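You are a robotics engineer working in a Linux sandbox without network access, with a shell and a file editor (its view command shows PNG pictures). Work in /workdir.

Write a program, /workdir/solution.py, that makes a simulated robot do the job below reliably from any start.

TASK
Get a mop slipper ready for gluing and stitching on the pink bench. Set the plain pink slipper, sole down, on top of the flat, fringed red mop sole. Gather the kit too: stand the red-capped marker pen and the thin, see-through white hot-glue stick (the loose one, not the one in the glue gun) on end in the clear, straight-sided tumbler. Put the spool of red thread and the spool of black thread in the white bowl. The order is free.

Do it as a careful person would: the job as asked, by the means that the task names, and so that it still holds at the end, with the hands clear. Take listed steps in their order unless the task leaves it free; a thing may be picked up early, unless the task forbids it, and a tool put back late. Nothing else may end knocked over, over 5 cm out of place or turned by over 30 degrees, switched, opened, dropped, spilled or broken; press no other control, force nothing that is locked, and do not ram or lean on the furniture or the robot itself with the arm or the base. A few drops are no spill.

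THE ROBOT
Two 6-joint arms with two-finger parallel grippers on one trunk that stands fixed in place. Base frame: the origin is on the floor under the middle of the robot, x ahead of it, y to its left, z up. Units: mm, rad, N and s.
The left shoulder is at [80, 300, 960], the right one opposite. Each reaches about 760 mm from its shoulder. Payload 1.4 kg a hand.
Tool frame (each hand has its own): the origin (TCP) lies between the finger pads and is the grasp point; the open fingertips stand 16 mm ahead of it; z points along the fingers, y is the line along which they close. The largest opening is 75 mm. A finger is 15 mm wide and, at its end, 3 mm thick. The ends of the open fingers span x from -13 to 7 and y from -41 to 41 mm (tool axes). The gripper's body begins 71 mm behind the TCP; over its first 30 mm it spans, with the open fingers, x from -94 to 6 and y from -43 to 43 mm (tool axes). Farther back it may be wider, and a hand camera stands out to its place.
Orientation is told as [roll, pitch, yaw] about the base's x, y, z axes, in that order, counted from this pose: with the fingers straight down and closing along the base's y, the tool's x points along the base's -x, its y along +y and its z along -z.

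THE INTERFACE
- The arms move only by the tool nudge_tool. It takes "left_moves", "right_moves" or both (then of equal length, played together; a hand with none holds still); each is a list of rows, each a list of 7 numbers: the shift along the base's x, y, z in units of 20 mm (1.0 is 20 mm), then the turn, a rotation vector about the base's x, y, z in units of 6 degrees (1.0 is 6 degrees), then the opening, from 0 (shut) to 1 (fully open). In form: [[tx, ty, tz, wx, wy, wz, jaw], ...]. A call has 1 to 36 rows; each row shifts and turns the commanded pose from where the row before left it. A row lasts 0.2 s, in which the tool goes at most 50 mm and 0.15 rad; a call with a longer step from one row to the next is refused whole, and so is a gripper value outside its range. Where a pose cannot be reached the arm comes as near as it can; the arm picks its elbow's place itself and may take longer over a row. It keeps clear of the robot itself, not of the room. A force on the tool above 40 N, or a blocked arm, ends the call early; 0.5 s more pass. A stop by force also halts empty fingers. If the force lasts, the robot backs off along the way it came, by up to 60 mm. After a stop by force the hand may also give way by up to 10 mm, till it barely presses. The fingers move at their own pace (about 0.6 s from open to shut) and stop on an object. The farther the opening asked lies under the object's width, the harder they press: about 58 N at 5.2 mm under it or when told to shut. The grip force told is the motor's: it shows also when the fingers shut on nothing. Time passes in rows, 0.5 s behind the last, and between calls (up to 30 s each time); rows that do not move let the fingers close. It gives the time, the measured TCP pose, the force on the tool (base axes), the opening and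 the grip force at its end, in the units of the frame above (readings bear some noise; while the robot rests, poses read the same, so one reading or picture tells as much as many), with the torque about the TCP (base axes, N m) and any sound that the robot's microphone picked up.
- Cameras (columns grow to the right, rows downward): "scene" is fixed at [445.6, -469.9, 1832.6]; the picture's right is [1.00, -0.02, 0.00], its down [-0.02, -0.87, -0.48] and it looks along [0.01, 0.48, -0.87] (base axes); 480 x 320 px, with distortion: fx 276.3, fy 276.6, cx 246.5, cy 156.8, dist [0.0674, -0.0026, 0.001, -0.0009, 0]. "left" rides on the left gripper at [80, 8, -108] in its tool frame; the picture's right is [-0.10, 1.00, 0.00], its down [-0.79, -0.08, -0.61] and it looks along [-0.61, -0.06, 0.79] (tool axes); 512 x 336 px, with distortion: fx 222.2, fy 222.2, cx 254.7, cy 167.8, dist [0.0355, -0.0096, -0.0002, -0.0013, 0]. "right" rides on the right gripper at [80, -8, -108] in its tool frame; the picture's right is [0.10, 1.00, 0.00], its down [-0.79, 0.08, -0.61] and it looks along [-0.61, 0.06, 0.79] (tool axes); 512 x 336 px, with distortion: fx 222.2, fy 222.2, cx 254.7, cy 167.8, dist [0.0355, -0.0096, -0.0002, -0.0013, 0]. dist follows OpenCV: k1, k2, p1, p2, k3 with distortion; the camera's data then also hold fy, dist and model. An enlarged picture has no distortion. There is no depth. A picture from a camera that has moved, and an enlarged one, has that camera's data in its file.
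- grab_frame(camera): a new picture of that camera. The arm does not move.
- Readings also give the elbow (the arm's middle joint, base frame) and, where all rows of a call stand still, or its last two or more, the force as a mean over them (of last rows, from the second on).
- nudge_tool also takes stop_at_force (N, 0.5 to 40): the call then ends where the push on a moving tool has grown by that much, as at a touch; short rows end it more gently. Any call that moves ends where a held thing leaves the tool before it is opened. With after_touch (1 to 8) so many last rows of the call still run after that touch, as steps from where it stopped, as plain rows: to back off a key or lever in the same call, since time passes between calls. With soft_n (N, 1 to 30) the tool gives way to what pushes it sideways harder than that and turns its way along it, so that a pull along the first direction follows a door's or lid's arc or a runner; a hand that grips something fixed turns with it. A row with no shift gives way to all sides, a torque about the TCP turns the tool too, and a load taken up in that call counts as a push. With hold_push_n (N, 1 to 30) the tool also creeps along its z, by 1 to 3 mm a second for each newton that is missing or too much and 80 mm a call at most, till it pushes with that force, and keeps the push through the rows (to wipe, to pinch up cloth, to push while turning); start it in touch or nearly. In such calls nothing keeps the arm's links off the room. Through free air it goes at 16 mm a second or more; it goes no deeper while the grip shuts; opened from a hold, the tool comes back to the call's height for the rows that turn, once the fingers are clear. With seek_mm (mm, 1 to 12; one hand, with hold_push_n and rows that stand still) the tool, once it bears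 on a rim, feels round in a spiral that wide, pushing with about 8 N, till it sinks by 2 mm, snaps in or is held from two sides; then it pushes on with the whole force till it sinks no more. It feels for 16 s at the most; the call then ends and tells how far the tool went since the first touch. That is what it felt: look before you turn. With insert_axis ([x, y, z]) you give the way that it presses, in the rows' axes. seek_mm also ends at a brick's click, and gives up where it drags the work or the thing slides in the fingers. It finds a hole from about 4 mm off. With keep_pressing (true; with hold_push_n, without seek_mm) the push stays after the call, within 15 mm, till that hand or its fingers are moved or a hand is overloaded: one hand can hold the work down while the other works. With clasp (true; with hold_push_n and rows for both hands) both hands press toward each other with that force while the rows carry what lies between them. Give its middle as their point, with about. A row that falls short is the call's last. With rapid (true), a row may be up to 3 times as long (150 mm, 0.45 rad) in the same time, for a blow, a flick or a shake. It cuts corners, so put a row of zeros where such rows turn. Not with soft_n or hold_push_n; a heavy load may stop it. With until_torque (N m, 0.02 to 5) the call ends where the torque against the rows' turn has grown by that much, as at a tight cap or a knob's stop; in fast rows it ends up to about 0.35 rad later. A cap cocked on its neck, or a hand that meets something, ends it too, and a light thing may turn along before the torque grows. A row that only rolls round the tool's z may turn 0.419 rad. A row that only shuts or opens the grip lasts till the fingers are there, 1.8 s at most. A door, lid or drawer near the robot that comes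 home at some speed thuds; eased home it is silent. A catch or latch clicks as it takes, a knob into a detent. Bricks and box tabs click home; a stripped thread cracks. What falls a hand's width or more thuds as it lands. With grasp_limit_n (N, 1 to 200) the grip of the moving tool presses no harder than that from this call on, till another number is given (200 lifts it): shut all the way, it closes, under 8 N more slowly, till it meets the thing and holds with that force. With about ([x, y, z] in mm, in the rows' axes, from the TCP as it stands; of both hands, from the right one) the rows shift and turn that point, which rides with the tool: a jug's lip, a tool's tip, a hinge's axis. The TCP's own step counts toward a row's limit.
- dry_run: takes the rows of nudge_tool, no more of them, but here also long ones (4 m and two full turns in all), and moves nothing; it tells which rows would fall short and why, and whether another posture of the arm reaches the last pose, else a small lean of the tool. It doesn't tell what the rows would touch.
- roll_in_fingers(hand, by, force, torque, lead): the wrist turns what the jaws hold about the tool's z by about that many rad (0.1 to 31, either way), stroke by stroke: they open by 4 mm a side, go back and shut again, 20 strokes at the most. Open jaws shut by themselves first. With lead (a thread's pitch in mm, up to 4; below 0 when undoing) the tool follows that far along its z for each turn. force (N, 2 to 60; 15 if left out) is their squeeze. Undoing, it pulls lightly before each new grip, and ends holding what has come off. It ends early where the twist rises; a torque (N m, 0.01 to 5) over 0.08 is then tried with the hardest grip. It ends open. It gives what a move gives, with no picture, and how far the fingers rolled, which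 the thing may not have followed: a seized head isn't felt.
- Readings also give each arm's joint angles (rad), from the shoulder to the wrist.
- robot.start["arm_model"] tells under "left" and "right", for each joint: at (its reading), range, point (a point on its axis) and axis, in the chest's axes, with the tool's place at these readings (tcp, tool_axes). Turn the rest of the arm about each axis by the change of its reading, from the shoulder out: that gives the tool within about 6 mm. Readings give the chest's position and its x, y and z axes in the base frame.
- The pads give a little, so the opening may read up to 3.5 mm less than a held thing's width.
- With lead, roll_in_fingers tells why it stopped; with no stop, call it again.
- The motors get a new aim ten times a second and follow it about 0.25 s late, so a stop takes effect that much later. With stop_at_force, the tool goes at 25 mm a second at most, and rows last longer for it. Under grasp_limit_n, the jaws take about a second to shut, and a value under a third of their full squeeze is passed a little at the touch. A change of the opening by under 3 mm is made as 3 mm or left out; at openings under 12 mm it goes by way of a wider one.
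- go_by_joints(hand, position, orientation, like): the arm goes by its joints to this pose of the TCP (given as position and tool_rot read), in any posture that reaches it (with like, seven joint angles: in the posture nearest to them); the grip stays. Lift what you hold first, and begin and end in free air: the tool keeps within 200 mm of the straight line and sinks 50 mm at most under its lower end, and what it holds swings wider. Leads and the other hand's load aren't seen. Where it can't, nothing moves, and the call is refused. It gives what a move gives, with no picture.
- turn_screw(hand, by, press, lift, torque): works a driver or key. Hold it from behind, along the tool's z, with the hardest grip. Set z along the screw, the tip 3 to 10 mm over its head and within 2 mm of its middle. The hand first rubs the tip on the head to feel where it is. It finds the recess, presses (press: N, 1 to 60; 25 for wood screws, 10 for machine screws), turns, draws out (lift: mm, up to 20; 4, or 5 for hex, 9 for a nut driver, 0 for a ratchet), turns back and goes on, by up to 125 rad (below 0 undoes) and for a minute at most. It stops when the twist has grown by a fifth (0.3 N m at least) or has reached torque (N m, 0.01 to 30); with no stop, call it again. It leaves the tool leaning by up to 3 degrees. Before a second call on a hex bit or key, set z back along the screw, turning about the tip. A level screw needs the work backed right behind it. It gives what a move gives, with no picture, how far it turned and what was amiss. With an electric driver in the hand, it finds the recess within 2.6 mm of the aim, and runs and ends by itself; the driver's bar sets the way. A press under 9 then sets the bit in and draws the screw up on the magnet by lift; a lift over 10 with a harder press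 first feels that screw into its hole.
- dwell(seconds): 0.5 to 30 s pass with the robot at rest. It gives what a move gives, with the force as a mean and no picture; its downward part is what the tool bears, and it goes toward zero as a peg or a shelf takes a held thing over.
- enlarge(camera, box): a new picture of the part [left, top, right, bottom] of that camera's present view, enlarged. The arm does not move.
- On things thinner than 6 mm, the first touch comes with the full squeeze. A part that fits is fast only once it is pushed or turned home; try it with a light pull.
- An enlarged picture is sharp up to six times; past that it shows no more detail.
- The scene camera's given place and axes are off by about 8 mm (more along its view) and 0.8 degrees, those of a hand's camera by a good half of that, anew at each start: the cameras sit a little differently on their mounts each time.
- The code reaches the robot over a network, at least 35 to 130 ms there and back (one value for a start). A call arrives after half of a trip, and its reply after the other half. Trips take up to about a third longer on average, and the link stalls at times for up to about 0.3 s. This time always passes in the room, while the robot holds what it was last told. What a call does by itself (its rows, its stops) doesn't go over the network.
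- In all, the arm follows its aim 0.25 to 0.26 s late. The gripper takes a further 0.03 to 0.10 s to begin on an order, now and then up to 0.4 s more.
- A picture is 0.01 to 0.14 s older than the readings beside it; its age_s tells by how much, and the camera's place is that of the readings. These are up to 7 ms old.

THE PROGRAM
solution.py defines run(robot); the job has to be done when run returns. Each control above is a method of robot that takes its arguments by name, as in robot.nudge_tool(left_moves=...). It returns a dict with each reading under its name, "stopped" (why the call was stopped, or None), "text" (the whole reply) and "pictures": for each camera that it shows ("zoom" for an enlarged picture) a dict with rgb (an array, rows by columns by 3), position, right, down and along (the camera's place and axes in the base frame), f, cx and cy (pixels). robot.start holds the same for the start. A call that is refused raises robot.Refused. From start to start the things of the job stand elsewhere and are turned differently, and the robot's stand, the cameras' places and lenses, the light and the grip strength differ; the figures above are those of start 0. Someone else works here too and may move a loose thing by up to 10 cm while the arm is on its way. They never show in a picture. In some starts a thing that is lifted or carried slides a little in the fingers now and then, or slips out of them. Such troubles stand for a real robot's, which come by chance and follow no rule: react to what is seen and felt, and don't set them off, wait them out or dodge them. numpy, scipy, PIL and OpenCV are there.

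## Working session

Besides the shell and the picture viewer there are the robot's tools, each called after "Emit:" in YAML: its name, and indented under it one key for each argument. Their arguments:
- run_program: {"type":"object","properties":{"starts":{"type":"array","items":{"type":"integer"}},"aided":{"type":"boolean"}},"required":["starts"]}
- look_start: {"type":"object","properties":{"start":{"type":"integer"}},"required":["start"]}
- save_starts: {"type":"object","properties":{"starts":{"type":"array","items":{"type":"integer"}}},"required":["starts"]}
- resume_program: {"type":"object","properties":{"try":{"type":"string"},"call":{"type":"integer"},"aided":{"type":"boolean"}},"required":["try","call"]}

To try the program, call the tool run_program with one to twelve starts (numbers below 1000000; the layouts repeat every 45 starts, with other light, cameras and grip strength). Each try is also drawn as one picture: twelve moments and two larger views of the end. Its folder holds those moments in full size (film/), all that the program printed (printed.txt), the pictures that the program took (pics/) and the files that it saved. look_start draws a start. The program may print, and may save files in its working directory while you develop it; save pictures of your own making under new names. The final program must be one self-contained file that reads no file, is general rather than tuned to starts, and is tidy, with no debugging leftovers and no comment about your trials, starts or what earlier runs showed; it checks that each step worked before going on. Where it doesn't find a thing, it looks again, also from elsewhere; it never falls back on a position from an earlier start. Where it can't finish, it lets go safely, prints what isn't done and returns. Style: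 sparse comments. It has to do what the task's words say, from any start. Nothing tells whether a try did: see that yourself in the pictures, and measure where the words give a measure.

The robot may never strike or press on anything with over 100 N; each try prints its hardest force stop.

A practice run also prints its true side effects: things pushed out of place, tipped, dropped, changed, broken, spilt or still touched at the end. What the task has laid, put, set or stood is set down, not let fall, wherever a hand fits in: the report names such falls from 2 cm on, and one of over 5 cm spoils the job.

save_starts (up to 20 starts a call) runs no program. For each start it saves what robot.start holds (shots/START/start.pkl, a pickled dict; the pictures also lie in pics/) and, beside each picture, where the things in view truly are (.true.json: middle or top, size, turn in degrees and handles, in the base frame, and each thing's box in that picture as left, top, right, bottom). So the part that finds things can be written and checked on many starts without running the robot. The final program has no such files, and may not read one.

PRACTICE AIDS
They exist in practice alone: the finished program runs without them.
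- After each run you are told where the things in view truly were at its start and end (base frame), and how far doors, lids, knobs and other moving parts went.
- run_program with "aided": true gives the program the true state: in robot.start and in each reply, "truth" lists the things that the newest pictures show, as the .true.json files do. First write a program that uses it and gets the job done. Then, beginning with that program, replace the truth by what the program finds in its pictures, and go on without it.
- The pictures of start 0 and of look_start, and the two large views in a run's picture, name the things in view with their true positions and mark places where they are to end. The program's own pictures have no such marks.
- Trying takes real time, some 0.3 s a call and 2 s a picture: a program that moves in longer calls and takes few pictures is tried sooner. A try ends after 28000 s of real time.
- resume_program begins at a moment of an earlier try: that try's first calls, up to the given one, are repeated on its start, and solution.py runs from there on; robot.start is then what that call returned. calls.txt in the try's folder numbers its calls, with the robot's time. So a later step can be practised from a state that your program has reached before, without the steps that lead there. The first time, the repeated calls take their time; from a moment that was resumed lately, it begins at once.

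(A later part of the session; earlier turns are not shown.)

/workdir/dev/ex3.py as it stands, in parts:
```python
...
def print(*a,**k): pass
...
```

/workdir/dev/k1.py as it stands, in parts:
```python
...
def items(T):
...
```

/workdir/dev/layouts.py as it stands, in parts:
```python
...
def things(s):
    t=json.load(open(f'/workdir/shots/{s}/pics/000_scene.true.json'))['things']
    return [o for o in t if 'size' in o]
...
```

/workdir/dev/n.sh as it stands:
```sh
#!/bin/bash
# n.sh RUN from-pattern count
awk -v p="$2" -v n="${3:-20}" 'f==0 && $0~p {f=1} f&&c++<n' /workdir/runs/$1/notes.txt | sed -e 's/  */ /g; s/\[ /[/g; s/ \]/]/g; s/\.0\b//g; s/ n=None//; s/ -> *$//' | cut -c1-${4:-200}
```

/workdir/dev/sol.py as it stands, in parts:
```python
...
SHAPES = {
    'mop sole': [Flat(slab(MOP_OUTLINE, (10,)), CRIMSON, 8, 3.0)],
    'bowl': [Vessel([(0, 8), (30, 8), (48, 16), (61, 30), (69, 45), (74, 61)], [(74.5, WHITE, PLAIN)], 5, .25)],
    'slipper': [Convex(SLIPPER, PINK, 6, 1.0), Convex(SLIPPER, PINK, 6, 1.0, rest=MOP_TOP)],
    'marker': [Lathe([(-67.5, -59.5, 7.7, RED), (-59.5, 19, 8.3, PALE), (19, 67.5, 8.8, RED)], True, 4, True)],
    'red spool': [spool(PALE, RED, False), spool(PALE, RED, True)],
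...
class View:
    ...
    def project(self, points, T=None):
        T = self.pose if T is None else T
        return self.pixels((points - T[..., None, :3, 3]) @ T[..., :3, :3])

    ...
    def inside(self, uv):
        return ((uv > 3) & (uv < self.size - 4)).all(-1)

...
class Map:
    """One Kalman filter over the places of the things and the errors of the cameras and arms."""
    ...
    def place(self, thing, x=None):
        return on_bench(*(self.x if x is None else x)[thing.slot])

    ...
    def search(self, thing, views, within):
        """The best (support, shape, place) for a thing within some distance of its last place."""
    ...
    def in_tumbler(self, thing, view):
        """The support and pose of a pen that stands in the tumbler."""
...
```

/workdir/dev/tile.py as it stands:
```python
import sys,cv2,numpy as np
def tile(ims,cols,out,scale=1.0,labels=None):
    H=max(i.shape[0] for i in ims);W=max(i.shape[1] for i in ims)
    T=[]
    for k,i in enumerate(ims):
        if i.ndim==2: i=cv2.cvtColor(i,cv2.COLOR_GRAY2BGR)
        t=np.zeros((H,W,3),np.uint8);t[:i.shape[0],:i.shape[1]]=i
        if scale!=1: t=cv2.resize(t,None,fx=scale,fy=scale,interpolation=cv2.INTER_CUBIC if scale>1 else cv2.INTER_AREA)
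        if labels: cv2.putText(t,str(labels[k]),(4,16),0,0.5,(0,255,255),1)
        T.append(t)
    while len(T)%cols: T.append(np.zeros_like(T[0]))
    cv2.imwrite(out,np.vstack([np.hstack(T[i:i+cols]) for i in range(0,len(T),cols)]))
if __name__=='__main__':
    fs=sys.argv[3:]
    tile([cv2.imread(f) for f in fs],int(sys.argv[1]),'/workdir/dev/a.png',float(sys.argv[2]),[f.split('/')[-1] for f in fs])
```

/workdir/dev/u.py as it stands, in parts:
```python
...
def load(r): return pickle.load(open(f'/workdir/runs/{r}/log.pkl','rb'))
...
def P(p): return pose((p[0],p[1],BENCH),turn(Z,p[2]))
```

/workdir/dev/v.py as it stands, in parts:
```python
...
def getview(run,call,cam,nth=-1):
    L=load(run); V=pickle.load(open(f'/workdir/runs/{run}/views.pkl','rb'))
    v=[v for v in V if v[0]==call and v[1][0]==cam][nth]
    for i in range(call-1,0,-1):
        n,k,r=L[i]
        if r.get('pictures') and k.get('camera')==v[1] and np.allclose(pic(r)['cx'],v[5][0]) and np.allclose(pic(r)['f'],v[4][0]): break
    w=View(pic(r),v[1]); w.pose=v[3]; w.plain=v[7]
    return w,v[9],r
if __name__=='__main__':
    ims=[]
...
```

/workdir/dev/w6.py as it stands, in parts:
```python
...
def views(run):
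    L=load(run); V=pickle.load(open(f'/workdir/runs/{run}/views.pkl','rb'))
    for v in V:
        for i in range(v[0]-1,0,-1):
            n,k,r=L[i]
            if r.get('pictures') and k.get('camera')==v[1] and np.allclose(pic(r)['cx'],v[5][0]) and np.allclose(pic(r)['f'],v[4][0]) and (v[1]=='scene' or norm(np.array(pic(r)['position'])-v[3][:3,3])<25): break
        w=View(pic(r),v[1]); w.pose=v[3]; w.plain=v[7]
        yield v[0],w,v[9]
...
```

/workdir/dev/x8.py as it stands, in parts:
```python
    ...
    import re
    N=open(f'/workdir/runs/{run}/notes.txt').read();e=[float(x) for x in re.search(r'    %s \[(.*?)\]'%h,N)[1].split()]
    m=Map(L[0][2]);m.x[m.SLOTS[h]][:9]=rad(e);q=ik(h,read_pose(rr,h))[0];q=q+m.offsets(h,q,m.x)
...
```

Emit:
run_program:
  starts: [4,9,61,18,39,41,40,42,43,44]
  aided: true

```text
start 4: the program ran to its end; ended at 343 s after 203 calls; force stops 0; side effects: none; picture: runs/022_start4/film.png
truly, at the start (base frame, mm): thread spool middle [767.0, -121.0, 821.0], turned 149.0 degrees; white bowl middle [630.0, 0.0, 831.0], turned 166.0 degrees; thread spool middle [560.0, -135.0, 821.0], turned -133.0 degrees; glue stick middle [504.0, -206.0, 803.0], turned 180.0 degrees; tumbler middle [638.0, -196.0, 855.0], turned 169.0 degrees; marker pen middle [645.0, -320.0, 809.0], turned 0.0 degrees; right-foot plain slipper middle [600.0, 161.0, 834.0], turned 0.0 degrees; mop sole middle [637.0, 417.0, 808.0], turned -170.0 degrees; mending drawer middle [670.0, -283.0, 673.0], slid to 0.0 (shut 0.0, open 340.0); craft drawer middle [670.0, 250.0, 673.0], slid to 0.0 (shut 0.0, open 340.0)
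truly, at the end (base frame, mm): thread spool middle [622.0, -5.0, 828.0], turned 179.0 degrees; white bowl middle [630.0, 0.0, 831.0], turned 165.0 degrees; thread spool middle [639.0, 20.0, 828.0], turned -125.0 degrees; glue stick middle [638.0, -218.0, 858.0], turned -93.0 degrees; tumbler middle [638.0, -196.0, 855.0], turned 169.0 degrees; marker pen middle [642.0, -191.0, 876.0], turned -46.0 degrees; right-foot plain slipper middle [635.0, 417.0, 850.0], turned 10.0 degrees; mop sole middle [637.0, 417.0, 808.0], turned -170.0 degrees
truly, parts that move: mending drawer slides from 0 (shut) to 340 (open) mm: 0 at the start, 0 to 0 on the way, 0 at the end; craft drawer slides from 0 (shut) to 340 (open) mm: 0 at the start, 0 to 0 on the way, 0 at the end; glue gun trigger slides from 0 (shut) to 14 (open) mm: -0 at the start, -0 to -0 on the way, -0 at the end; loaded glue stick slides from 0 (shut) to 80 (open) mm: 0 at the start, 0 to 0 on the way, 0 at the end; glue gun switch slides from 0 (shut) to 12 (open) mm: 0 at the start, 0 to 0 on the way, 0 at the end

start 9: the program ran to its end; ended at 315 s after 181 calls; force stops 0; side effects: none; picture: runs/022_start9/film.png
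truly, at the start (base frame, mm): thread spool middle [756.0, -96.0, 821.0], turned 135.0 degrees; white bowl middle [710.0, 33.0, 831.0], turned -159.0 degrees; thread spool middle [534.0, -147.0, 821.0], turned -25.0 degrees; glue stick middle [538.0, -43.0, 803.0], turned -68.0 degrees; tumbler middle [774.0, -225.0, 855.0], turned 124.0 degrees; marker pen middle [553.0, -372.0, 809.0], turned 63.0 degrees; right-foot plain slipper middle [733.0, 231.0, 834.0], turned 178.0 degrees; mop sole middle [742.0, 443.0, 808.0], turned -162.0 degrees; craft drawer middle [720.0, 300.0, 673.0], slid to 0.0 (shut 0.0, open 340.0); mending drawer middle [720.0, -233.0, 673.0], slid to 0.0 (shut 0.0, open 340.0)
truly, at the end (base frame, mm): thread spool middle [702.0, 10.0, 831.0], turned 121.0 degrees; white bowl middle [710.0, 33.0, 831.0], turned -159.0 degrees; thread spool middle [727.0, 28.0, 828.0], turned 0.0 degrees; glue stick middle [788.0, -235.0, 857.0], turned -8.0 degrees; tumbler middle [774.0, -225.0, 855.0], turned 124.0 degrees; marker pen middle [771.0, -210.0, 876.0], turned -9.0 degrees; right-foot plain slipper middle [741.0, 445.0, 850.0], turned -163.0 degrees; mop sole middle [742.0, 443.0, 808.0], turned -162.0 degrees
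truly, parts that move: craft drawer slides from 0 (shut) to 340 (open) mm: 0 at the start, 0 to 0 on the way, 0 at the end; mending drawer slides from 0 (shut) to 340 (open) mm: 0 at the start, 0 to 0 on the way, 0 at the end; glue gun trigger slides from 0 (shut) to 14 (open) mm: -0 at the start, -0 to -0 on the way, -0 at the end; glue gun switch slides from 0 (shut) to 12 (open) mm: 0 at the start, 0 to 0 on the way, 0 at the end; loaded glue stick slides from 0 (shut) to 80 (open) mm: 0 at the start, 0 to 0 on the way, 0 at the end

start 61: the program ran to its end; ended at 428 s after 221 calls; force stops 0; side effects: none; picture: runs/022_start61/film.png
truly, at the start (base frame, mm): thread spool middle [713.0, -162.0, 821.0], turned -32.0 degrees; white bowl middle [535.0, 50.0, 831.0], turned 74.0 degrees; thread spool middle [675.0, -52.0, 821.0], turned -13.0 degrees; glue stick middle [480.0, -151.0, 803.0], turned 72.0 degrees; tumbler middle [633.0, -165.0, 855.0], turned 89.0 degrees; marker pen middle [594.0, -356.0, 809.0], turned -165.0 degrees; right-foot plain slipper middle [600.0, 211.0, 834.0], turned 0.0 degrees; mop sole middle [537.0, 448.0, 808.0], turned -89.0 degrees; craft drawer middle [670.0, 300.0, 673.0], slid to 0.0 (shut 0.0, open 340.0); mending drawer middle [670.0, -233.0, 673.0], slid to 0.0 (shut 0.0, open 340.0)
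truly, at the end (base frame, mm): thread spool middle [514.0, 30.0, 832.0], turned -60.0 degrees; white bowl middle [535.0, 50.0, 831.0], turned 74.0 degrees; thread spool middle [546.0, 56.0, 828.0], turned 11.0 degrees; glue stick middle [643.0, -158.0, 855.0], turned 80.0 degrees; tumbler middle [633.0, -165.0, 855.0], turned 89.0 degrees; marker pen middle [630.0, -178.0, 875.0], turned -80.0 degrees; right-foot plain slipper middle [536.0, 443.0, 850.0], turned -90.0 degrees; mop sole middle [537.0, 448.0, 808.0], turned -89.0 degrees
truly, parts that move: craft drawer slides from 0 (shut) to 340 (open) mm: 0 at the start, 0 to 0 on the way, 0 at the end; mending drawer slides from 0 (shut) to 340 (open) mm: 0 at the start, 0 to 0 on the way, 0 at the end; glue gun trigger slides from 0 (shut) to 14 (open) mm: -0 at the start, -0 to -0 on the way, -0 at the end; loaded glue stick slides from 0 (shut) to 80 (open) mm: 0 at the start, 0 to 0 on the way, 0 at the end; glue gun switch slides from 0 (shut) to 12 (open) mm: 0 at the start, 0 to 0 on the way, 0 at the end

start 18: the program ran to its end; ended at 471 s after 259 calls; force stops 0; side effects: none; picture: runs/022_start18/film.png
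truly, at the start (base frame, mm): thread spool middle [780.0, 11.0, 821.0], turned 148.0 degrees; white bowl middle [590.0, 30.0, 831.0], turned 0.0 degrees; thread spool middle [636.0, -86.0, 821.0], turned 143.0 degrees; glue stick middle [535.0, -114.0, 803.0], turned -46.0 degrees; tumbler middle [777.0, -182.0, 855.0], turned -163.0 degrees; marker pen middle [527.0, -275.0, 809.0], turned 68.0 degrees; right-foot plain slipper middle [650.0, 211.0, 834.0], turned 0.0 degrees; mop sole middle [701.0, 420.0, 808.0], turned 20.0 degrees; craft drawer middle [720.0, 300.0, 673.0], slid to 0.0 (shut 0.0, open 340.0); mending drawer middle [720.0, -233.0, 673.0], slid to 0.0 (shut 0.0, open 340.0)
truly, at the end (base frame, mm): thread spool middle [591.0, 7.0, 828.0], turned 103.0 degrees; white bowl middle [590.0, 30.0, 831.0], turned 0.0 degrees; thread spool middle [605.0, 39.0, 828.0], turned 133.0 degrees; tumbler middle [777.0, -182.0, 855.0], turned -163.0 degrees; marker pen middle [773.0, -188.0, 876.0], turned -5.0 degrees; right-foot plain slipper middle [705.0, 418.0, 850.0], turned 19.0 degrees; mop sole middle [702.0, 420.0, 808.0], turned 20.0 degrees
truly, parts that move: craft drawer slides from 0 (shut) to 340 (open) mm: 0 at the start, 0 to 0 on the way, 0 at the end; mending drawer slides from 0 (shut) to 340 (open) mm: 0 at the start, 0 to 0 on the way, 0 at the end; glue gun trigger slides from 0 (shut) to 14 (open) mm: -0 at the start, -0 to -0 on the way, -0 at the end

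start 39: the program ran to its end; ended at 530 s after 272 calls; force stops 1, the hardest at 40 N; side effects: none; picture: runs/022_start39/film.png
truly, at the start (base frame, mm): thread spool middle [764.0, -13.0, 821.0], turned -22.0 degrees; white bowl middle [521.0, 82.0, 831.0], turned 87.0 degrees; thread spool middle [542.0, -188.0, 821.0], turned 112.0 degrees; glue stick middle [466.0, -164.0, 803.0], turned 77.0 degrees; tumbler middle [674.0, -95.0, 855.0], turned -120.0 degrees; marker pen middle [523.0, -300.0, 809.0], turned 57.0 degrees; right-foot plain slipper middle [600.0, 261.0, 834.0], turned 0.0 degrees; mop sole middle [583.0, 486.0, 808.0], turned 2.0 degrees; craft drawer middle [670.0, 350.0, 673.0], slid to 0.0 (shut 0.0, open 340.0); mending drawer middle [670.0, -183.0, 673.0], slid to 0.0 (shut 0.0, open 340.0)
truly, at the end (base frame, mm): thread spool middle [533.0, 63.0, 828.0], turned -63.0 degrees; white bowl middle [521.0, 82.0, 831.0], turned 87.0 degrees; thread spool middle [524.0, 100.0, 828.0], turned 139.0 degrees; tumbler middle [674.0, -95.0, 855.0], turned -120.0 degrees; marker pen middle [666.0, -92.0, 877.0], turned 39.0 degrees; right-foot plain slipper middle [586.0, 490.0, 850.0], turned -1.0 degrees; mop sole middle [583.0, 484.0, 808.0], turned 2.0 degrees
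truly, parts that move: craft drawer slides from 0 (shut) to 340 (open) mm: 0 at the start, 0 to 0 on the way, 0 at the end; mending drawer slides from 0 (shut) to 340 (open) mm: 0 at the start, 0 to 0 on the way, 0 at the end; glue gun trigger slides from 0 (shut) to 14 (open) mm: -0 at the start, -0 to -0 on the way, -0 at the end; loaded glue stick slides from 0 (shut) to 80 (open) mm: 0 at the start, 0 to 0 on the way, 0 at the end

start 41: the program ran to its end; ended at 355 s after 209 calls; force stops 0; side effects: none; picture: runs/022_start41/film.png
truly, at the start (base frame, mm): thread spool middle [707.0, -217.0, 821.0], turned -164.0 degrees; white bowl middle [598.0, -18.0, 831.0], turned -21.0 degrees; thread spool middle [511.0, -237.0, 821.0], turned -44.0 degrees; glue stick middle [463.0, -215.0, 803.0], turned -80.0 degrees; tumbler middle [600.0, -207.0, 855.0], turned 22.0 degrees; marker pen middle [502.0, -357.0, 809.0], turned 86.0 degrees; right-foot plain slipper middle [582.0, 149.0, 834.0], turned 1.0 degrees; mop sole middle [630.0, 391.0, 808.0], turned 0.0 degrees; mending drawer middle [670.0, -283.0, 673.0], slid to 0.0 (shut 0.0, open 340.0); craft drawer middle [670.0, 250.0, 673.0], slid to 0.0 (shut 0.0, open 340.0)
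truly, at the end (base frame, mm): thread spool middle [582.0, -33.0, 828.0], turned -159.0 degrees; white bowl middle [598.0, -18.0, 831.0], turned -21.0 degrees; thread spool middle [614.0, -11.0, 828.0], turned -25.0 degrees; tumbler middle [600.0, -207.0, 855.0], turned 22.0 degrees; marker pen middle [601.0, -214.0, 877.0], turned -56.0 degrees; right-foot plain slipper middle [630.0, 391.0, 850.0], turned -1.0 degrees; mop sole middle [630.0, 391.0, 808.0], turned 0.0 degrees
truly, parts that move: mending drawer slides from 0 (shut) to 340 (open) mm: 0 at the start, 0 to 0 on the way, 0 at the end; craft drawer slides from 0 (shut) to 340 (open) mm: 0 at the start, 0 to 0 on the way, 0 at the end; glue gun trigger slides from 0 (shut) to 14 (open) mm: -0 at the start, -0 to -0 on the way, -0 at the end; loaded glue stick slides from 0 (shut) to 80 (open) mm: 0 at the start, 0 to 0 on the way, 0 at the end; glue gun switch slides from 0 (shut) to 12 (open) mm: 0 at the start, 0 to 0 on the way, 0 at the end

start 40: the program ran to its end; ended at 327 s after 192 calls; force stops 0; side effects: none; picture: runs/022_start40/film.png
truly, at the start (base frame, mm): thread spool middle [592.0, -209.0, 821.0], turned 118.0 degrees; white bowl middle [508.0, -2.0, 831.0], turned -98.0 degrees; thread spool middle [702.0, -163.0, 821.0], turned 76.0 degrees; glue stick middle [521.0, -297.0, 803.0], turned 10.0 degrees; tumbler middle [678.0, -280.0, 855.0], turned 163.0 degrees; marker pen middle [587.0, -366.0, 809.0], turned 4.0 degrees; right-foot plain slipper middle [582.0, 153.0, 834.0], turned 3.0 degrees; mop sole middle [767.0, 388.0, 808.0], turned 4.0 degrees; mending drawer middle [670.0, -283.0, 673.0], slid to 0.0 (shut 0.0, open 340.0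); craft drawer middle [670.0, 250.0, 673.0], slid to 0.0 (shut 0.0, open 340.0)
truly, at the end (base frame, mm): thread spool middle [522.0, 5.0, 828.0], turned 142.0 degrees; white bowl middle [508.0, -2.0, 831.0], turned -98.0 degrees; thread spool middle [486.0, -2.0, 828.0], turned 67.0 degrees; glue stick middle [693.0, -281.0, 855.0], turned 64.0 degrees; tumbler middle [678.0, -280.0, 855.0], turned 163.0 degrees; marker pen middle [672.0, -291.0, 876.0], turned 54.0 degrees; right-foot plain slipper middle [766.0, 385.0, 850.0], turned 5.0 degrees; mop sole middle [768.0, 388.0, 808.0], turned 4.0 degrees
truly, parts that move: mending drawer slides from 0 (shut) to 340 (open) mm: 0 at the start, 0 to 0 on the way, 0 at the end; craft drawer slides from 0 (shut) to 340 (open) mm: 0 at the start, 0 to 0 on the way, 0 at the end; glue gun trigger slides from 0 (shut) to 14 (open) mm: -0 at the start, -0 to -0 on the way, -0 at the end; loaded glue stick slides from 0 (shut) to 80 (open) mm: 0 at the start, 0 to 0 on the way, 0 at the end; glue gun switch slides from 0 (shut) to 12 (open) mm: 0 at the start, 0 to 0 on the way, 0 at the end

start 42: the program ran to its end; ended at 336 s after 201 calls; force stops 0; side effects: none; picture: runs/022_start42/film.png
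truly, at the start (base frame, mm): thread spool middle [690.0, -290.0, 821.0], turned -94.0 degrees; white bowl middle [645.0, -121.0, 831.0], turned -178.0 degrees; thread spool middle [584.0, -245.0, 821.0], turned -165.0 degrees; glue stick middle [490.0, -210.0, 803.0], turned 90.0 degrees; tumbler middle [660.0, -420.0, 855.0], turned 153.0 degrees; marker pen middle [544.0, -407.0, 809.0], turned 48.0 degrees; right-foot plain slipper middle [719.0, 105.0, 834.0], turned -6.0 degrees; mop sole middle [715.0, 274.0, 808.0], turned 4.0 degrees; mending drawer middle [670.0, -333.0, 673.0], slid to 0.0 (shut 0.0, open 340.0); craft drawer middle [670.0, 200.0, 673.0], slid to 0.0 (shut 0.0, open 340.0)
truly, at the end (base frame, mm): thread spool middle [665.0, -116.0, 828.0], turned -78.0 degrees; white bowl middle [645.0, -121.0, 831.0], turned -178.0 degrees; thread spool middle [632.0, -126.0, 828.0], turned -145.0 degrees; tumbler middle [660.0, -420.0, 855.0], turned 153.0 degrees; marker pen middle [664.0, -409.0, 877.0], turned -4.0 degrees; right-foot plain slipper middle [711.0, 279.0, 850.0], turned 5.0 degrees; mop sole middle [715.0, 273.0, 808.0], turned 4.0 degrees
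truly, parts that move: mending drawer slides from 0 (shut) to 340 (open) mm: 0 at the start, 0 to 0 on the way, 0 at the end; craft drawer slides from 0 (shut) to 340 (open) mm: 0 at the start, 0 to 0 on the way, 0 at the end; glue gun trigger slides from 0 (shut) to 14 (open) mm: -0 at the start, -0 to -0 on the way, -0 at the end; loaded glue stick slides from 0 (shut) to 80 (open) mm: 0 at the start, 0 to 0 on the way, 0 at the end; glue gun switch slides from 0 (shut) to 12 (open) mm: 0 at the start, 0 to 0 on the way, 0 at the end

start 43: the program ran to its end; ended at 356 s after 205 calls; force stops 0; side effects: none; picture: runs/022_start43/film.png
truly, at the start (base frame, mm): thread spool middle [717.0, -204.0, 821.0], turned -179.0 degrees; white bowl middle [645.0, -62.0, 831.0], turned 28.0 degrees; thread spool middle [466.0, -289.0, 821.0], turned -92.0 degrees; glue stick middle [490.0, -210.0, 803.0], turned 90.0 degrees; tumbler middle [715.0, -318.0, 855.0], turned -133.0 degrees; marker pen middle [527.0, -324.0, 809.0], turned 97.0 degrees; right-foot plain slipper middle [591.0, 108.0, 834.0], turned 179.0 degrees; mop sole middle [565.0, 409.0, 808.0], turned 106.0 degrees; mending drawer middle [670.0, -333.0, 673.0], slid to 0.0 (shut 0.0, open 340.0); craft drawer middle [670.0, 200.0, 673.0], slid to 0.0 (shut 0.0, open 340.0)
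truly, at the end (base frame, mm): thread spool middle [666.0, -53.0, 828.0], turned -167.0 degrees; white bowl middle [645.0, -62.0, 831.0], turned 28.0 degrees; thread spool middle [633.0, -68.0, 828.0], turned -65.0 degrees; tumbler middle [715.0, -318.0, 855.0], turned -133.0 degrees; marker pen middle [711.0, -309.0, 876.0], turned -6.0 degrees; right-foot plain slipper middle [561.0, 410.0, 850.0], turned 109.0 degrees; mop sole middle [565.0, 409.0, 808.0], turned 106.0 degrees
truly, parts that move: mending drawer slides from 0 (shut) to 340 (open) mm: 0 at the start, 0 to 0 on the way, 0 at the end; craft drawer slides from 0 (shut) to 340 (open) mm: 0 at the start, 0 to 0 on the way, 0 at the end; glue gun trigger slides from 0 (shut) to 14 (open) mm: -0 at the start, -0 to -0 on the way, -0 at the end; loaded glue stick slides from 0 (shut) to 80 (open) mm: 0 at the start, 0 to 0 on the way, 0 at the end

start 44: the program ran to its end; ended at 319 s after 185 calls; force stops 0; side effects: none; picture: runs/022_start44/film.png
truly, at the start (base frame, mm): thread spool middle [607.0, -127.0, 821.0], turned 94.0 degrees; white bowl middle [626.0, -5.0, 831.0], turned 90.0 degrees; thread spool middle [507.0, -222.0, 821.0], turned 117.0 degrees; glue stick middle [463.0, -196.0, 803.0], turned 82.0 degrees; tumbler middle [627.0, -213.0, 855.0], turned -85.0 degrees; marker pen middle [513.0, -373.0, 809.0], turned 49.0 degrees; right-foot plain slipper middle [629.0, 159.0, 834.0], turned 3.0 degrees; mop sole middle [704.0, 354.0, 808.0], turned 169.0 degrees; mending drawer middle [670.0, -283.0, 673.0], slid to 0.0 (shut 0.0, open 340.0); craft drawer middle [670.0, 250.0, 673.0], slid to 0.0 (shut 0.0, open 340.0)
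truly, at the end (base frame, mm): thread spool middle [644.0, 6.0, 828.0], turned 126.0 degrees; white bowl middle [626.0, -5.0, 831.0], turned 90.0 degrees; thread spool middle [613.0, -13.0, 828.0], turned 134.0 degrees; tumbler middle [627.0, -213.0, 855.0], turned -85.0 degrees; marker pen middle [623.0, -217.0, 876.0], turned -4.0 degrees; right-foot plain slipper middle [706.0, 358.0, 850.0], turned -13.0 degrees; mop sole middle [704.0, 352.0, 808.0], turned 168.0 degrees
truly, parts that move: mending drawer slides from 0 (shut) to 340 (open) mm: 0 at the start, 0 to 0 on the way, 0 at the end; craft drawer slides from 0 (shut) to 340 (open) mm: 0 at the start, 0 to 0 on the way, 0 at the end; glue gun trigger slides from 0 (shut) to 14 (open) mm: -0 at the start, -0 to -0 on the way, -0 at the end
```

```bash
cd /workdir/dev; python3 s.py 022 | cut -c1-260; grep -n "STOPPED\|SETBACK\|choose" ../runs/022_start39/notes.txt | cut -c1-200;  grep -n "STOPPED\|SETBACK\|choose" ../runs/022_start18/notes.txt | cut -c1-200; grep -h "in_tumbler" ../runs/022_*/notes.txt | awk '{print $3, $(NF>9?6:5), $6}' | sed -e 's/\[//g' | cut -c1-24 | paste -sd' ' | cut -c1-1500
```

```text
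022_start4     OK  | sl  2/-180/0 sp  9/ 0 sp 22/ 0 ma  6/90/9 gl 22/84/8 | t341 cpu 88   
022_start9     OK  | sl  2/  -1/0 sp 24/15 sp 18/ 0 ma 15/90/9 gl 17/74/8 | t312 cpu 72   
022_start18    OK  | sl  4/  -1/0 sp 23/180 sp 17/ 0 ma  7/90/9 gl? | t469 cpu 107  ['the fingers missed the red spool'] 
022_start39    OK  | sl  7/  -3/0 sp 22/ 0 sp 18/ 0 ma  9/90/9 gl? | t528 cpu 115  ['stopped in row 5 (left hand): the force '] 
022_start40    OK  | sl  4/   1/0 sp 16/ 0 sp 22/ 0 ma 13/83/8 gl 15/80/7 | t325 cpu 100   
022_start41    OK  | sl  0/  -1/0 sp 22/ 0 sp 17/ 0 ma  7/90/9 gl? | t352 cpu 93   
022_start42    OK  | sl  7/   1/0 sp 21/ 0 sp 14/ 0 ma 12/90/9 gl? | t334 cpu 100   
022_start43    OK  | sl  4/   3/0 sp 23/ 0 sp 13/ 0 ma 10/90/9 gl? | t352 cpu 83  ['something is in the way'] 
022_start44    OK  | sl  6/ 179/0 sp 21/ 0 sp 15/ 0 ma  6/90/9 gl? | t315 cpu 82   
022_start61    OK  | sl  5/  -1/0 sp 29/29 sp 13/ 0 ma 13/73/8 gl 12/73/7 | t426 cpu 122  ['the red spool is not where it was'] 
46: 33 choose  -> [left,slipper,direct] 
80: 61 STOPPED stopped in row 5 (left hand): the force on the tool passed its limit at 40 N (the readings are from after the stop); the commanded pose is now the measured one
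81: 61 SETBACK in go stopped in row 5 (left hand): the force on the tool passed its limit at 40 N (the readings are from after the stop); the commanded pose is now the measured one
94: 65 choose  -> [right,black spool,direct] 
142: 95 choose  -> [right,glue stick,direct] 
193:123 choose  -> [right,marker,direct] 
244:148 choose  -> [left,red spool,draw] 
278:167 choose  -> [left,red spool,draw] 
313:184 choose  -> [left,red spool,draw] 
347:202 choose  -> [left,red spool,draw] 
382:219 choose  -> [left,red spool,draw] 
409:234 choose  -> [left,red spool,direct] 
453:267 choose  ->  
46: 33 choose  -> [left,slipper,direct] 
103: 72 choose  -> [right,black spool,direct] 
151:102 choose  -> [right,glue stick,direct] 
204:129 choose  -> [right,marker,direct] 
255:154 choose  -> [right,red spool,draw] 
290:170 choose  -> [right,red spool,draw] 
325:186 choose  -> [right,red spool,draw] 
356:201 choose  -> [right,red spool,direct] 
377:216 SETBACK in take the fingers missed the red spool
387:221 choose  -> [right,red spool,direct] 
432:254 choose  ->  
glue -> 0.69, marker,scene] 0.47, 767. glue -> 0.73, marker,scene] 0.48, 767. glue -> 0.82,684.1 marker,scene] 0.47, 652. glue -> 0.76,683.7 marker,scene] 0.44,654.5 glue -> 0.75, marker,scene] 0.47, 635. glue -> 0.58, marker,scene] 0.47, 635. glue -> 0.60, marker,scene] 0.35, 670. marker,right] 0.00, 688. marker,right] 0.38, 663. marker,right] 0.46, 654. glue -> 0.53, marker,scene] 0.36, 670. glue -> 0.58, marker,scene] 0.43, 597. glue -> 0.62, marker,scene] 0.43, 597. glue 0.83, 0.83, marker,scene] 0.42, 659. marker,right] 0.75, 651. glue -> 0.55, marker,scene] 0.43, 659. glue -> 0.82, marker,scene] 0.45, 702. glue -> 0.45, marker,scene] 0.46, 702. glue -> 0.66, marker,scene] 0.48, 614. glue -> 0.86, marker,scene] 0.48, 614. glue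 -> 0.72, marker,scene] 0.45, 640. glue -> 0.69, marker,scene] 0.46, 640. glue 0.78, 0.78, marker,scene] 0.43, 759. glue -> 0.33, marker,scene] 0.44, 759.
```

```bash
cd /workdir/dev; for r in 022_start39 022_start18; do grep -E "approach .*red spool|last_look .*red spool|search .red|go .*gap 0|SETB" ../runs/$r/notes.txt | sed -e 's/  */ /g; s/\[ /[/g; s/ \]/]/g; s/\.0\b//g; s/ n=None//; s/ -> *$//' | cut -c1-130 | tail -42; echo; done; ./n.sh 022_start39 "^ 5[5-9]" 16 170
```

```text
 61 SETBACK in go stopped in row 5 (left hand): the force on the tool passed its limit at 40 N (the readings are from after the st
152 search [red spool,25] -> [0.87,S,[763. -13.8 800.]] 
156 go [[751.8 -11.8 894.9]] -> err [1.8 0.3 7.] F [1.6, -1.2, -0.8] gap 0 n=2 
156 approach [left,red spool,f,50] -> Move(c19.4 p[751.8 -11.8 844.9] pitch72 gap0) 
159 go [[751.8 -11.8 862.9]] -> err [-0.2 0.5 -5.] F [-2.3, 1.8, 0.9] gap 0 n=2 
161 search [red spool,25] -> [0.81,S,[763. -14. 800.]] 
161 last_look [left,red spool,Move(c19.4 p[751.8 -11.8 844.9] pitch72 gap0)] -> [751.9 -11.9 844.9] 
163 go [[723.2 29.3 880.3],12] -> err [-1.3 0.9 0.1] F [3.3, -2.1, -2.8] gap 0 
167 search [red spool,140] -> [0.88,S,[757.8 -9.2 800.]] 
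171 search [red spool,25] -> [0.87,S,[757.6 -9.3 800.]] 
172 go [[750.6 -7.5 894.9]] -> err [0.3 -0.2 2.3] F [-3.7, 1.6, 1.1] gap 0 n=2 
172 approach [left,red spool,f,50] -> Move(c13 p[750.6 -7.5 844.9] pitch72 gap0) 
175 go [[750.6 -7.5 862.9]] -> err [-0.6 0.6 -4.6] F [2.7, -1.1, -1.4] gap 0 n=2 
177 search [red spool,25] -> [0.80,S,[757.6 -9.2 800.]] 
177 last_look [left,red spool,Move(c13 p[750.6 -7.5 844.9] pitch72 gap0)] -> [750.6 -7.5 844.9] 
179 go [[719.5 33. 877.9],12] -> err [-1.1 0.7 -2.5] F [4.4, -1.2, -2.2] gap 0 
184 search [red spool,140] -> [0.89,S,[755.4 -8.3 800.]] 
191 go [[748.5 -6.5 894.9]] -> err [-0. 0.6 -1.1] F [7.2, -3.1, -2] gap 0 n=2 
191 approach [left,red spool,f,50] -> Move(c11.8 p[748.5 -6.5 844.9] pitch72 gap0) 
193 go [[748.5 -6.5 862.9]] -> err [0.6 0.7 2.1] F [-0.8, 1.7, 1.9] gap 0 n=2 
195 search [red spool,25] -> [0.78,S,[755.6 -8.3 800.]] 
195 last_look [left,red spool,Move(c11.8 p[748.5 -6.5 844.9] pitch72 gap0)] -> [748.5 -6.6 844.9] 
197 go [[717.8 33.3 877.7],12] -> err [-0.5 0.4 0.4] F [4, -1.5, -1.7] gap 0 
202 search [red spool,140] -> [0.89,S,[752.3 -4.1 800.]] 
206 search [red spool,25] -> [0.86,S,[752.4 -4.1 800.]] 
207 go [[744.6 -4.9 894.9]] -> err [0.4 -0.4 0.1] F [-5, 3, 0.7] gap 0 n=2 
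207 approach [left,red spool,f,50] -> Move(c10.3 p[744.6 -4.9 844.9] pitch72 gap0) 
210 go [[744.6 -4.9 862.9]] -> err [-1.1 -0.4 -2.4] F [11.6, -5, -3.7] gap 0 n=2 
212 search [red spool,25] -> [0.73,S,[752.1 -4.4 800.]] 
212 last_look [left,red spool,Move(c10.3 p[744.6 -4.9 844.9] pitch72 gap0)] -> [744.5 -5. 844.9] 
214 go [[713.8 35.1 880.6],12] -> err [-0.6 0.2 -2.4] F [-0.3, 0.2, -2.2] gap 0 
219 search [red spool,140] -> [0.89,S,[750.8 -3. 800.]] 
223 search [red spool,25] -> [0.87,S,[750.8 -3. 800.]] 
224 go [[743.1 -3.9 894.9]] -> err [0.1 -1.8 1.4] F [-2.3, 1.4, 1.1] gap 0.5 n=2 
224 approach [left,red spool,f,50] -> Move(c9.7 p[743.1 -3.9 844.9] pitch72 gap0) 
226 go [[743.1 -3.9 862.9]] -> err [-0.3 0.7 -3.2] F [-2.3, 0.2, 1.3] gap 0.5 n=2 
228 search [red spool,25] -> [0.74,S,[750.9 -3.1 800.]] 
228 last_look [left,red spool,Move(c9.7 p[743.1 -3.9 844.9] pitch72 gap0)] -> [743.1 -3.9 844.9] 
230 go [[717.5 31.6 898.1],12] -> err [-2.4 4.1 -11.5] F [-0.2, -0.2, -3.1] gap 0.5 
238 search [red spool,25] -> [0.79,S,[721.8 28.9 800.]] 
239 approach [left,red spool,f,70] -> Move(c10.1 p[718.9 30.9 838.] pitch60 gap64) 
244 last_look [left,red spool,Move(c10.1 p[718.9 30.9 838.] pitch60 gap64)] -> [718.8 30.8 838.] 

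 14 search [red spool,inf] -> [0.98,S,[778.7 9. 800.]] 
158 search [red spool,25] -> [0.87,S,[779.4 10.2 800.]] 
159 go [[761.3 3.9 894.9]] -> err [1.1 -0.2 0.9] F [4.4, 1.3, -0.5] gap 0 n=2 
159 approach [right,red spool,f,50] -> Move(c48.2 p[761.3 3.9 844.9] pitch72 gap0) 
161 go [[761.3 3.9 862.9]] -> err [-0.1 1.1 -1.8] F [-8.8, -4.5, 1.8] gap 0 n=2 
163 search [red spool,25] -> [0.81,S,[779.2 10. 800.]] 
163 last_look [right,red spool,Move(c48.2 p[761.3 3.9 844.9] pitch72 gap0)] -> [761.2 3.7 844.9] 
165 go [[730.7 -35.4 877.9],12] -> err [-0.9 -1.8 -1.4] F [6.8, 2, -2.7] gap 0 
170 search [red spool,140] -> [0.94,S,[774.2 7.7 800.]] 
174 search [red spool,25] -> [0.87,S,[774.1 7.8 800.]] 
175 go [[759.7 3. 894.9]] -> err [0.9 1. -0.1] F [3.4, 0.4, -0.5] gap 0 n=2 
175 approach [right,red spool,f,50] -> Move(c31.7 p[759.7 3. 844.9] pitch72 gap0) 
177 go [[759.7 3. 862.9]] -> err [-0.4 0.7 -1.4] F [-8.3, -3.4, 2.5] gap 0 n=2 
179 search [red spool,25] -> [0.80,S,[773.9 7.7 800.]] 
179 last_look [right,red spool,Move(c31.7 p[759.7 3. 844.9] pitch72 gap0)] -> [759.6 2.9 844.9] 
181 go [[728.8 -36.7 880.1],12] -> err [-0.7 -0.8 -2.1] F [4.9, 2.6, -2.7] gap 0 
186 search [red spool,140] -> [0.85,lying,[758.8 -8.3 800.]] 
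190 search [red spool,25] -> [0.67,lying,[759.2 -8. 800.]] 
191 go [[752.8 -9.4 881.7]] -> err [0.2 1. 1.2] F [1.8, 0.9, 1.8] gap 0 n=2 
191 approach [right,red spool,f,50] -> Move(c34.8 p[752.8 -9.4 831.7] pitch63 gap0) 
192 go [[752.8 -9.4 849.7]] -> err [-1.4 0.4 -1.7] F [-13.3, -4.9, 3] gap 0 n=2 
194 search [red spool,140] -> [0.65,lying,[759.2 -8.1 800.]] 
194 last_look [right,red spool,Move(c34.8 p[752.8 -9.4 831.7] pitch63 gap0)] -> [752.8 -9.3 831.7] 
196 go [[705.2 -27.2 866.9],12] -> err [-0. -2.1 -4.3] F [2.7, 1.5, -2.8] gap 0 
201 search [red spool,140] -> [0.93,S,[725.6 -28.4 800.]] 
205 search [red spool,25] -> [0.86,S,[725.8 -28.1 800.]] 
206 approach [right,red spool,f,70] -> Move(c11.3 p[719.1 -32.4 840.5] pitch60 gap64) 
209 search [red spool,25] -> [0.77,S,[725.8 -27.8 800.]] 
209 last_look [right,red spool,Move(c11.3 p[719.1 -32.4 840.5] pitch60 gap64)] -> [719.1 -32.4 840.5] 
216 SETBACK in take the fingers missed the red spool
225 search [red spool,25] -> [0.86,S,[722.3 -26.4 800.]] 
226 approach [right,red spool,f,70] -> Move(c12.2 p[715.7 -30.5 840.5] pitch60 gap64) 
229 search [red spool,25] -> [0.79,S,[722.2 -26.2 800.]] 
229 last_look [right,red spool,Move(c12.2 p[715.7 -30.5 840.5] pitch60 gap64)] -> [715.7 -30.5 840.5] 

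 58 go [[571. 483.9 879.9],12] -> err [-1.6 -0.9 1.1] F [-4.1, -1.1, -0.2] gap 37.2 n=1.5 TRUE [581, 487, 862] foot 827 tilt 0 yaw -2 d=[-1.4 3.5 -7.7]
 60 fuse [left] -> mop s:[0.95,0.12] 
 60 fuse [scene] -> mop s:[0.93,0.64] 
 60 look [left,mop sole]
 60 last_look [left,mop sole,Move(c0 p[571. 483.9 867.9] pitch24 gap75)] -> [570.8 484. 867.9] 
 61 STOPPED stopped in row 5 (left hand): the force on the tool passed its limit at 40 N (the readings are from after the stop); the commanded pose is now the measured on
 61 SETBACK in go stopped in row 5 (left hand): the force on the tool passed its limit at 40 N (the readings are from after the stop); the commanded pose is now the measu
 62 set_jaw [75] -> gap 75 at [573.6 488.1 871.5]
 63 go [[573.6 488.1 936.5],12] -> err [-2.5 -0.7 -3.4] F [7.1, 2.7, 2.3] gap 75 
 63 let_go [left,75,mop sole]
 63 set_down [left,slipper,False]
 63 deliver [left,slipper,False]
 64 travel [left,[235. 300. 975.]] -> err [-1.4 -2. -3.7] gap 75 
 64 withdraw [left]
 65 fuse [scene] -> mop s:[0.98,1.00] slipp:[1.00,1.00] 
 65 in_place [slipper,scene] -> True 
```

```bash
cd /workdir/dev; cat > x12.py <<'E'
import re,glob,numpy as np
out={}
for f in sorted(glob.glob('/workdir/runs/0[12][9012]_*/notes.txt')):
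    if f.split('/')[-2][:3]<'019': continue
    L=open(f).read().split('\n')
    for i,l in enumerate(L):
        m=re.search(r'last_look \[\w+,(mop sole|bowl|tumbler)',l)
        if not m: continue
        g=next(x for x in L[i::-1] if ' go [' in x)
        e=re.search(r'err \[(.*?)\]',g); ft=re.search(r'foot (\d+) tilt (-?\d+)',g)
        if not ft: continue
        nxt=L[i+1]
        F=re.search(r'F \[(.*?)\]',nxt)
        out.setdefault(m.group(1),[]).append('%.0f%s'%(int(ft.group(1))-float(e.group(1).split()[2])-812,'!' if 'STOP' in nxt else '/%.0f'%float(F.group(1).split(',')[2]) if F else '?'))
for k,v in out.items(): print(k,' '.join(v))
E
python3 x12.py
```

```text
mop sole 14! 11/-0 16/1 11! 14! 14/2 12/1 11/2 11/1 2/-0 10/2 13/1 9/3 14/1 12/-0 14/-0 2/0 14/1 12/-1 9/2 17/1 12/-0 11/1 14! 10/0 13/0 12/1 14/1 12/-1 12/-1 13/-1 12/-1
bowl 6/2 6/2 10/2 6/2 6/2 7/3 4/2 5/3 6/2 5/2 5/-1 5/1 14/2 3/4 5/1 4/3 5/3 6/2 5/2 16/-1 4/3 4/-0 5/3 13/3 4/1 3/4 4/4 4/2 11/1 4/3 5/2 6/2 5/3 4/2 6/2 1/4 4/1 5/1 12/1 5/5 6/2 4/2 2/3 17/2 4/1 4/3 5/2 11/1 6/1 5/2 5/0 5/2 13/2 6/-0 4/3 5/1 4/2 -0/3 20/2 25/0
tumbler 28/2 17/0 39/3 17/2 30/2 11/2 38/2 16/2 39/1 25/1 28/2 17/2 39/2 18/2 48/0 13/2 27/1 12/3 42/1 12/2 28/2 11/3 38/2 22/0 39/2 18/3 41/3 26/2 42/2 17/2 41/2 18/2 28/1 12/1 34/2 22/2 42/2 19/4 49/3 18/2 41/1 9/3 38/2 10/2 27/0 10/2 36/1 17/0 37/2 24/1 28/2 11/3 27/-1 13/1 41/1 12/2 28/2 15/3 36/1 15/1 41/1 12/1
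```

```bash
cd /workdir/dev; ls -t x*.py | head -12; cat x9.py | head -40
```

```text
x12.py
x10.py
x11.py
x9.py
x8.py
x7.py
x6.py
x5.py
x4.py
x3.py
x2.py
x1.py
from u import *
from v import getview
import collections
def declip(rgb):
    rgb=rgb.copy()
    for c,k in((1,1.15),(0,1.41)):
        rgb[...,c]=np.where(rgb[...,c]>244,np.maximum(rgb[...,c],k*rgb[...,c+1]),rgb[...,c])
    return rgb
for run in('020_start6','017_start28'):
    V=pickle.load(open(f'/workdir/runs/{run}/views.pkl','rb'));S=collections.defaultdict(list)
    for call in sorted({v[0] for v in V if v[1]=='right'})[1:]:
        w,things,r=getview(run,call,'r');raw=w.rgb.copy();pl=np.float32(w.plain)
        gap=r.get('right_finger_gap',64)
        for n,(k,x) in things.items():
            if n in('mop sole','slipper') or norm(w.pose[:2,3]-x[:2])>260: continue
            o=[]
            for mode in range(3):
                w.rgb=declip(raw) if mode==1 else raw;w.plain=declip(pl) if mode else pl;w.slopes={}
                s,sh=w.support(SHAPES[n][k],P(x),w.robot)
                if sh<.5: break
                o.append(polish(SHAPES[n][k],P(x),np.eye(6)[:,[0,1]]*2,[w],[w.robot])[0])
            if len(o)==3: S[n].append(o)
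    for n in S: print(run,n,*[np.array(S[n])[:,j] for j in range(3)],sep='\n   ')
```

```bash
cd /workdir/dev; cat > x13.py <<'E'
"""in_tumbler supports, present vs absent"""
from u import *
from v import getview
import glob,re
from multiprocessing import Pool
def one(run):
    cv2.setNumThreads(1)
    N=open(f'/workdir/runs/{run}/notes.txt').read().split('\n');L=load(run);V=pickle.load(open(f'/workdir/runs/{run}/views.pkl','rb'))
    put={n:min([int(l[:3]) for l in N if 'set_down' in l and n in l and 'False' in l] or [9999]) for n in('glue stick','marker')}
    calls=[int(l[:3]) for l in N if 'in_tumbler' in l and 'scene' in l]
    calls=sorted({calls[0],calls[-1]})+[[int(l[:3]) for l in N if 'in_place [' in l and 'spool' in l][0]]
    out=[]
    for c in calls:
        try: w,things,r=getview(run,c,'s')
        except Exception: continue
        if 'tumbler' not in things: continue
        m=Map(L[0][2]);m.put(m.things['tumbler'],SHAPES['tumbler'][0],P(things['tumbler'][1]),1)
        if not w.inside(w.project(m.place(m.things['tumbler'])[None,:3,3]+[[0,0,0],[0,0,140]])).all(): continue
        for n in put: out.append((n,c>=put[n],c>=put['marker' if n!='marker' else 'glue stick'],m.in_tumbler(m.things[n],w)[0]))
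    return out
if __name__=='__main__':
    runs=[d.split('/')[-2] for d in sorted(glob.glob('/workdir/runs/02[02]_*/views.pkl')+glob.glob('/workdir/runs/019_*/views.pkl'))]
    R=sum(Pool(2).map(one,runs),[])
    for key in sorted({r[:3] for r in R}): print(key,np.sort([r[3] for r in R if r[:3]==key]))
E
python3 x13.py
```

```text
('glue stick', False, False) [0.15 0.16 0.18 0.24]
('glue stick', True, False) [0.19 0.57 0.58 0.6  0.6  0.63 0.66 0.69 0.7  0.72 0.72 0.74 0.74 0.75 0.75 0.76 0.78 0.81 0.81 0.82 0.82 0.83 0.83 0.85 0.85 0.86 0.87 0.87 0.87 0.87 0.88]
('glue stick', True, True) [0.26 0.34 0.38 0.4  0.41 0.45 0.54 0.56 0.57 0.57 0.59 0.59 0.59 0.59 0.62 0.63 0.63 0.64 0.65 0.66 0.7  0.71 0.71 0.72 0.72 0.74 0.74 0.75 0.76 0.79 0.86]
('marker', False, False) [0.03 0.09 0.1  0.32]
('marker', False, True) [0.02 0.03 0.03 0.03 0.04 0.04 0.04 0.05 0.05 0.06 0.06 0.08 0.09 0.09 0.09 0.11 0.11 0.16 0.17 0.18 0.18 0.18 0.19 0.19 0.21 0.22 0.23 0.24 0.26 0.3  0.37]
('marker', True, True) [0.33 0.36 0.37 0.43 0.43 0.44 0.44 0.44 0.44 0.45 0.46 0.46 0.47 0.47 0.48 0.48 0.49 0.5  0.52 0.52 0.52 0.53 0.56 0.57 0.57 0.57 0.58 0.59 0.6  0.6  0.61]
```

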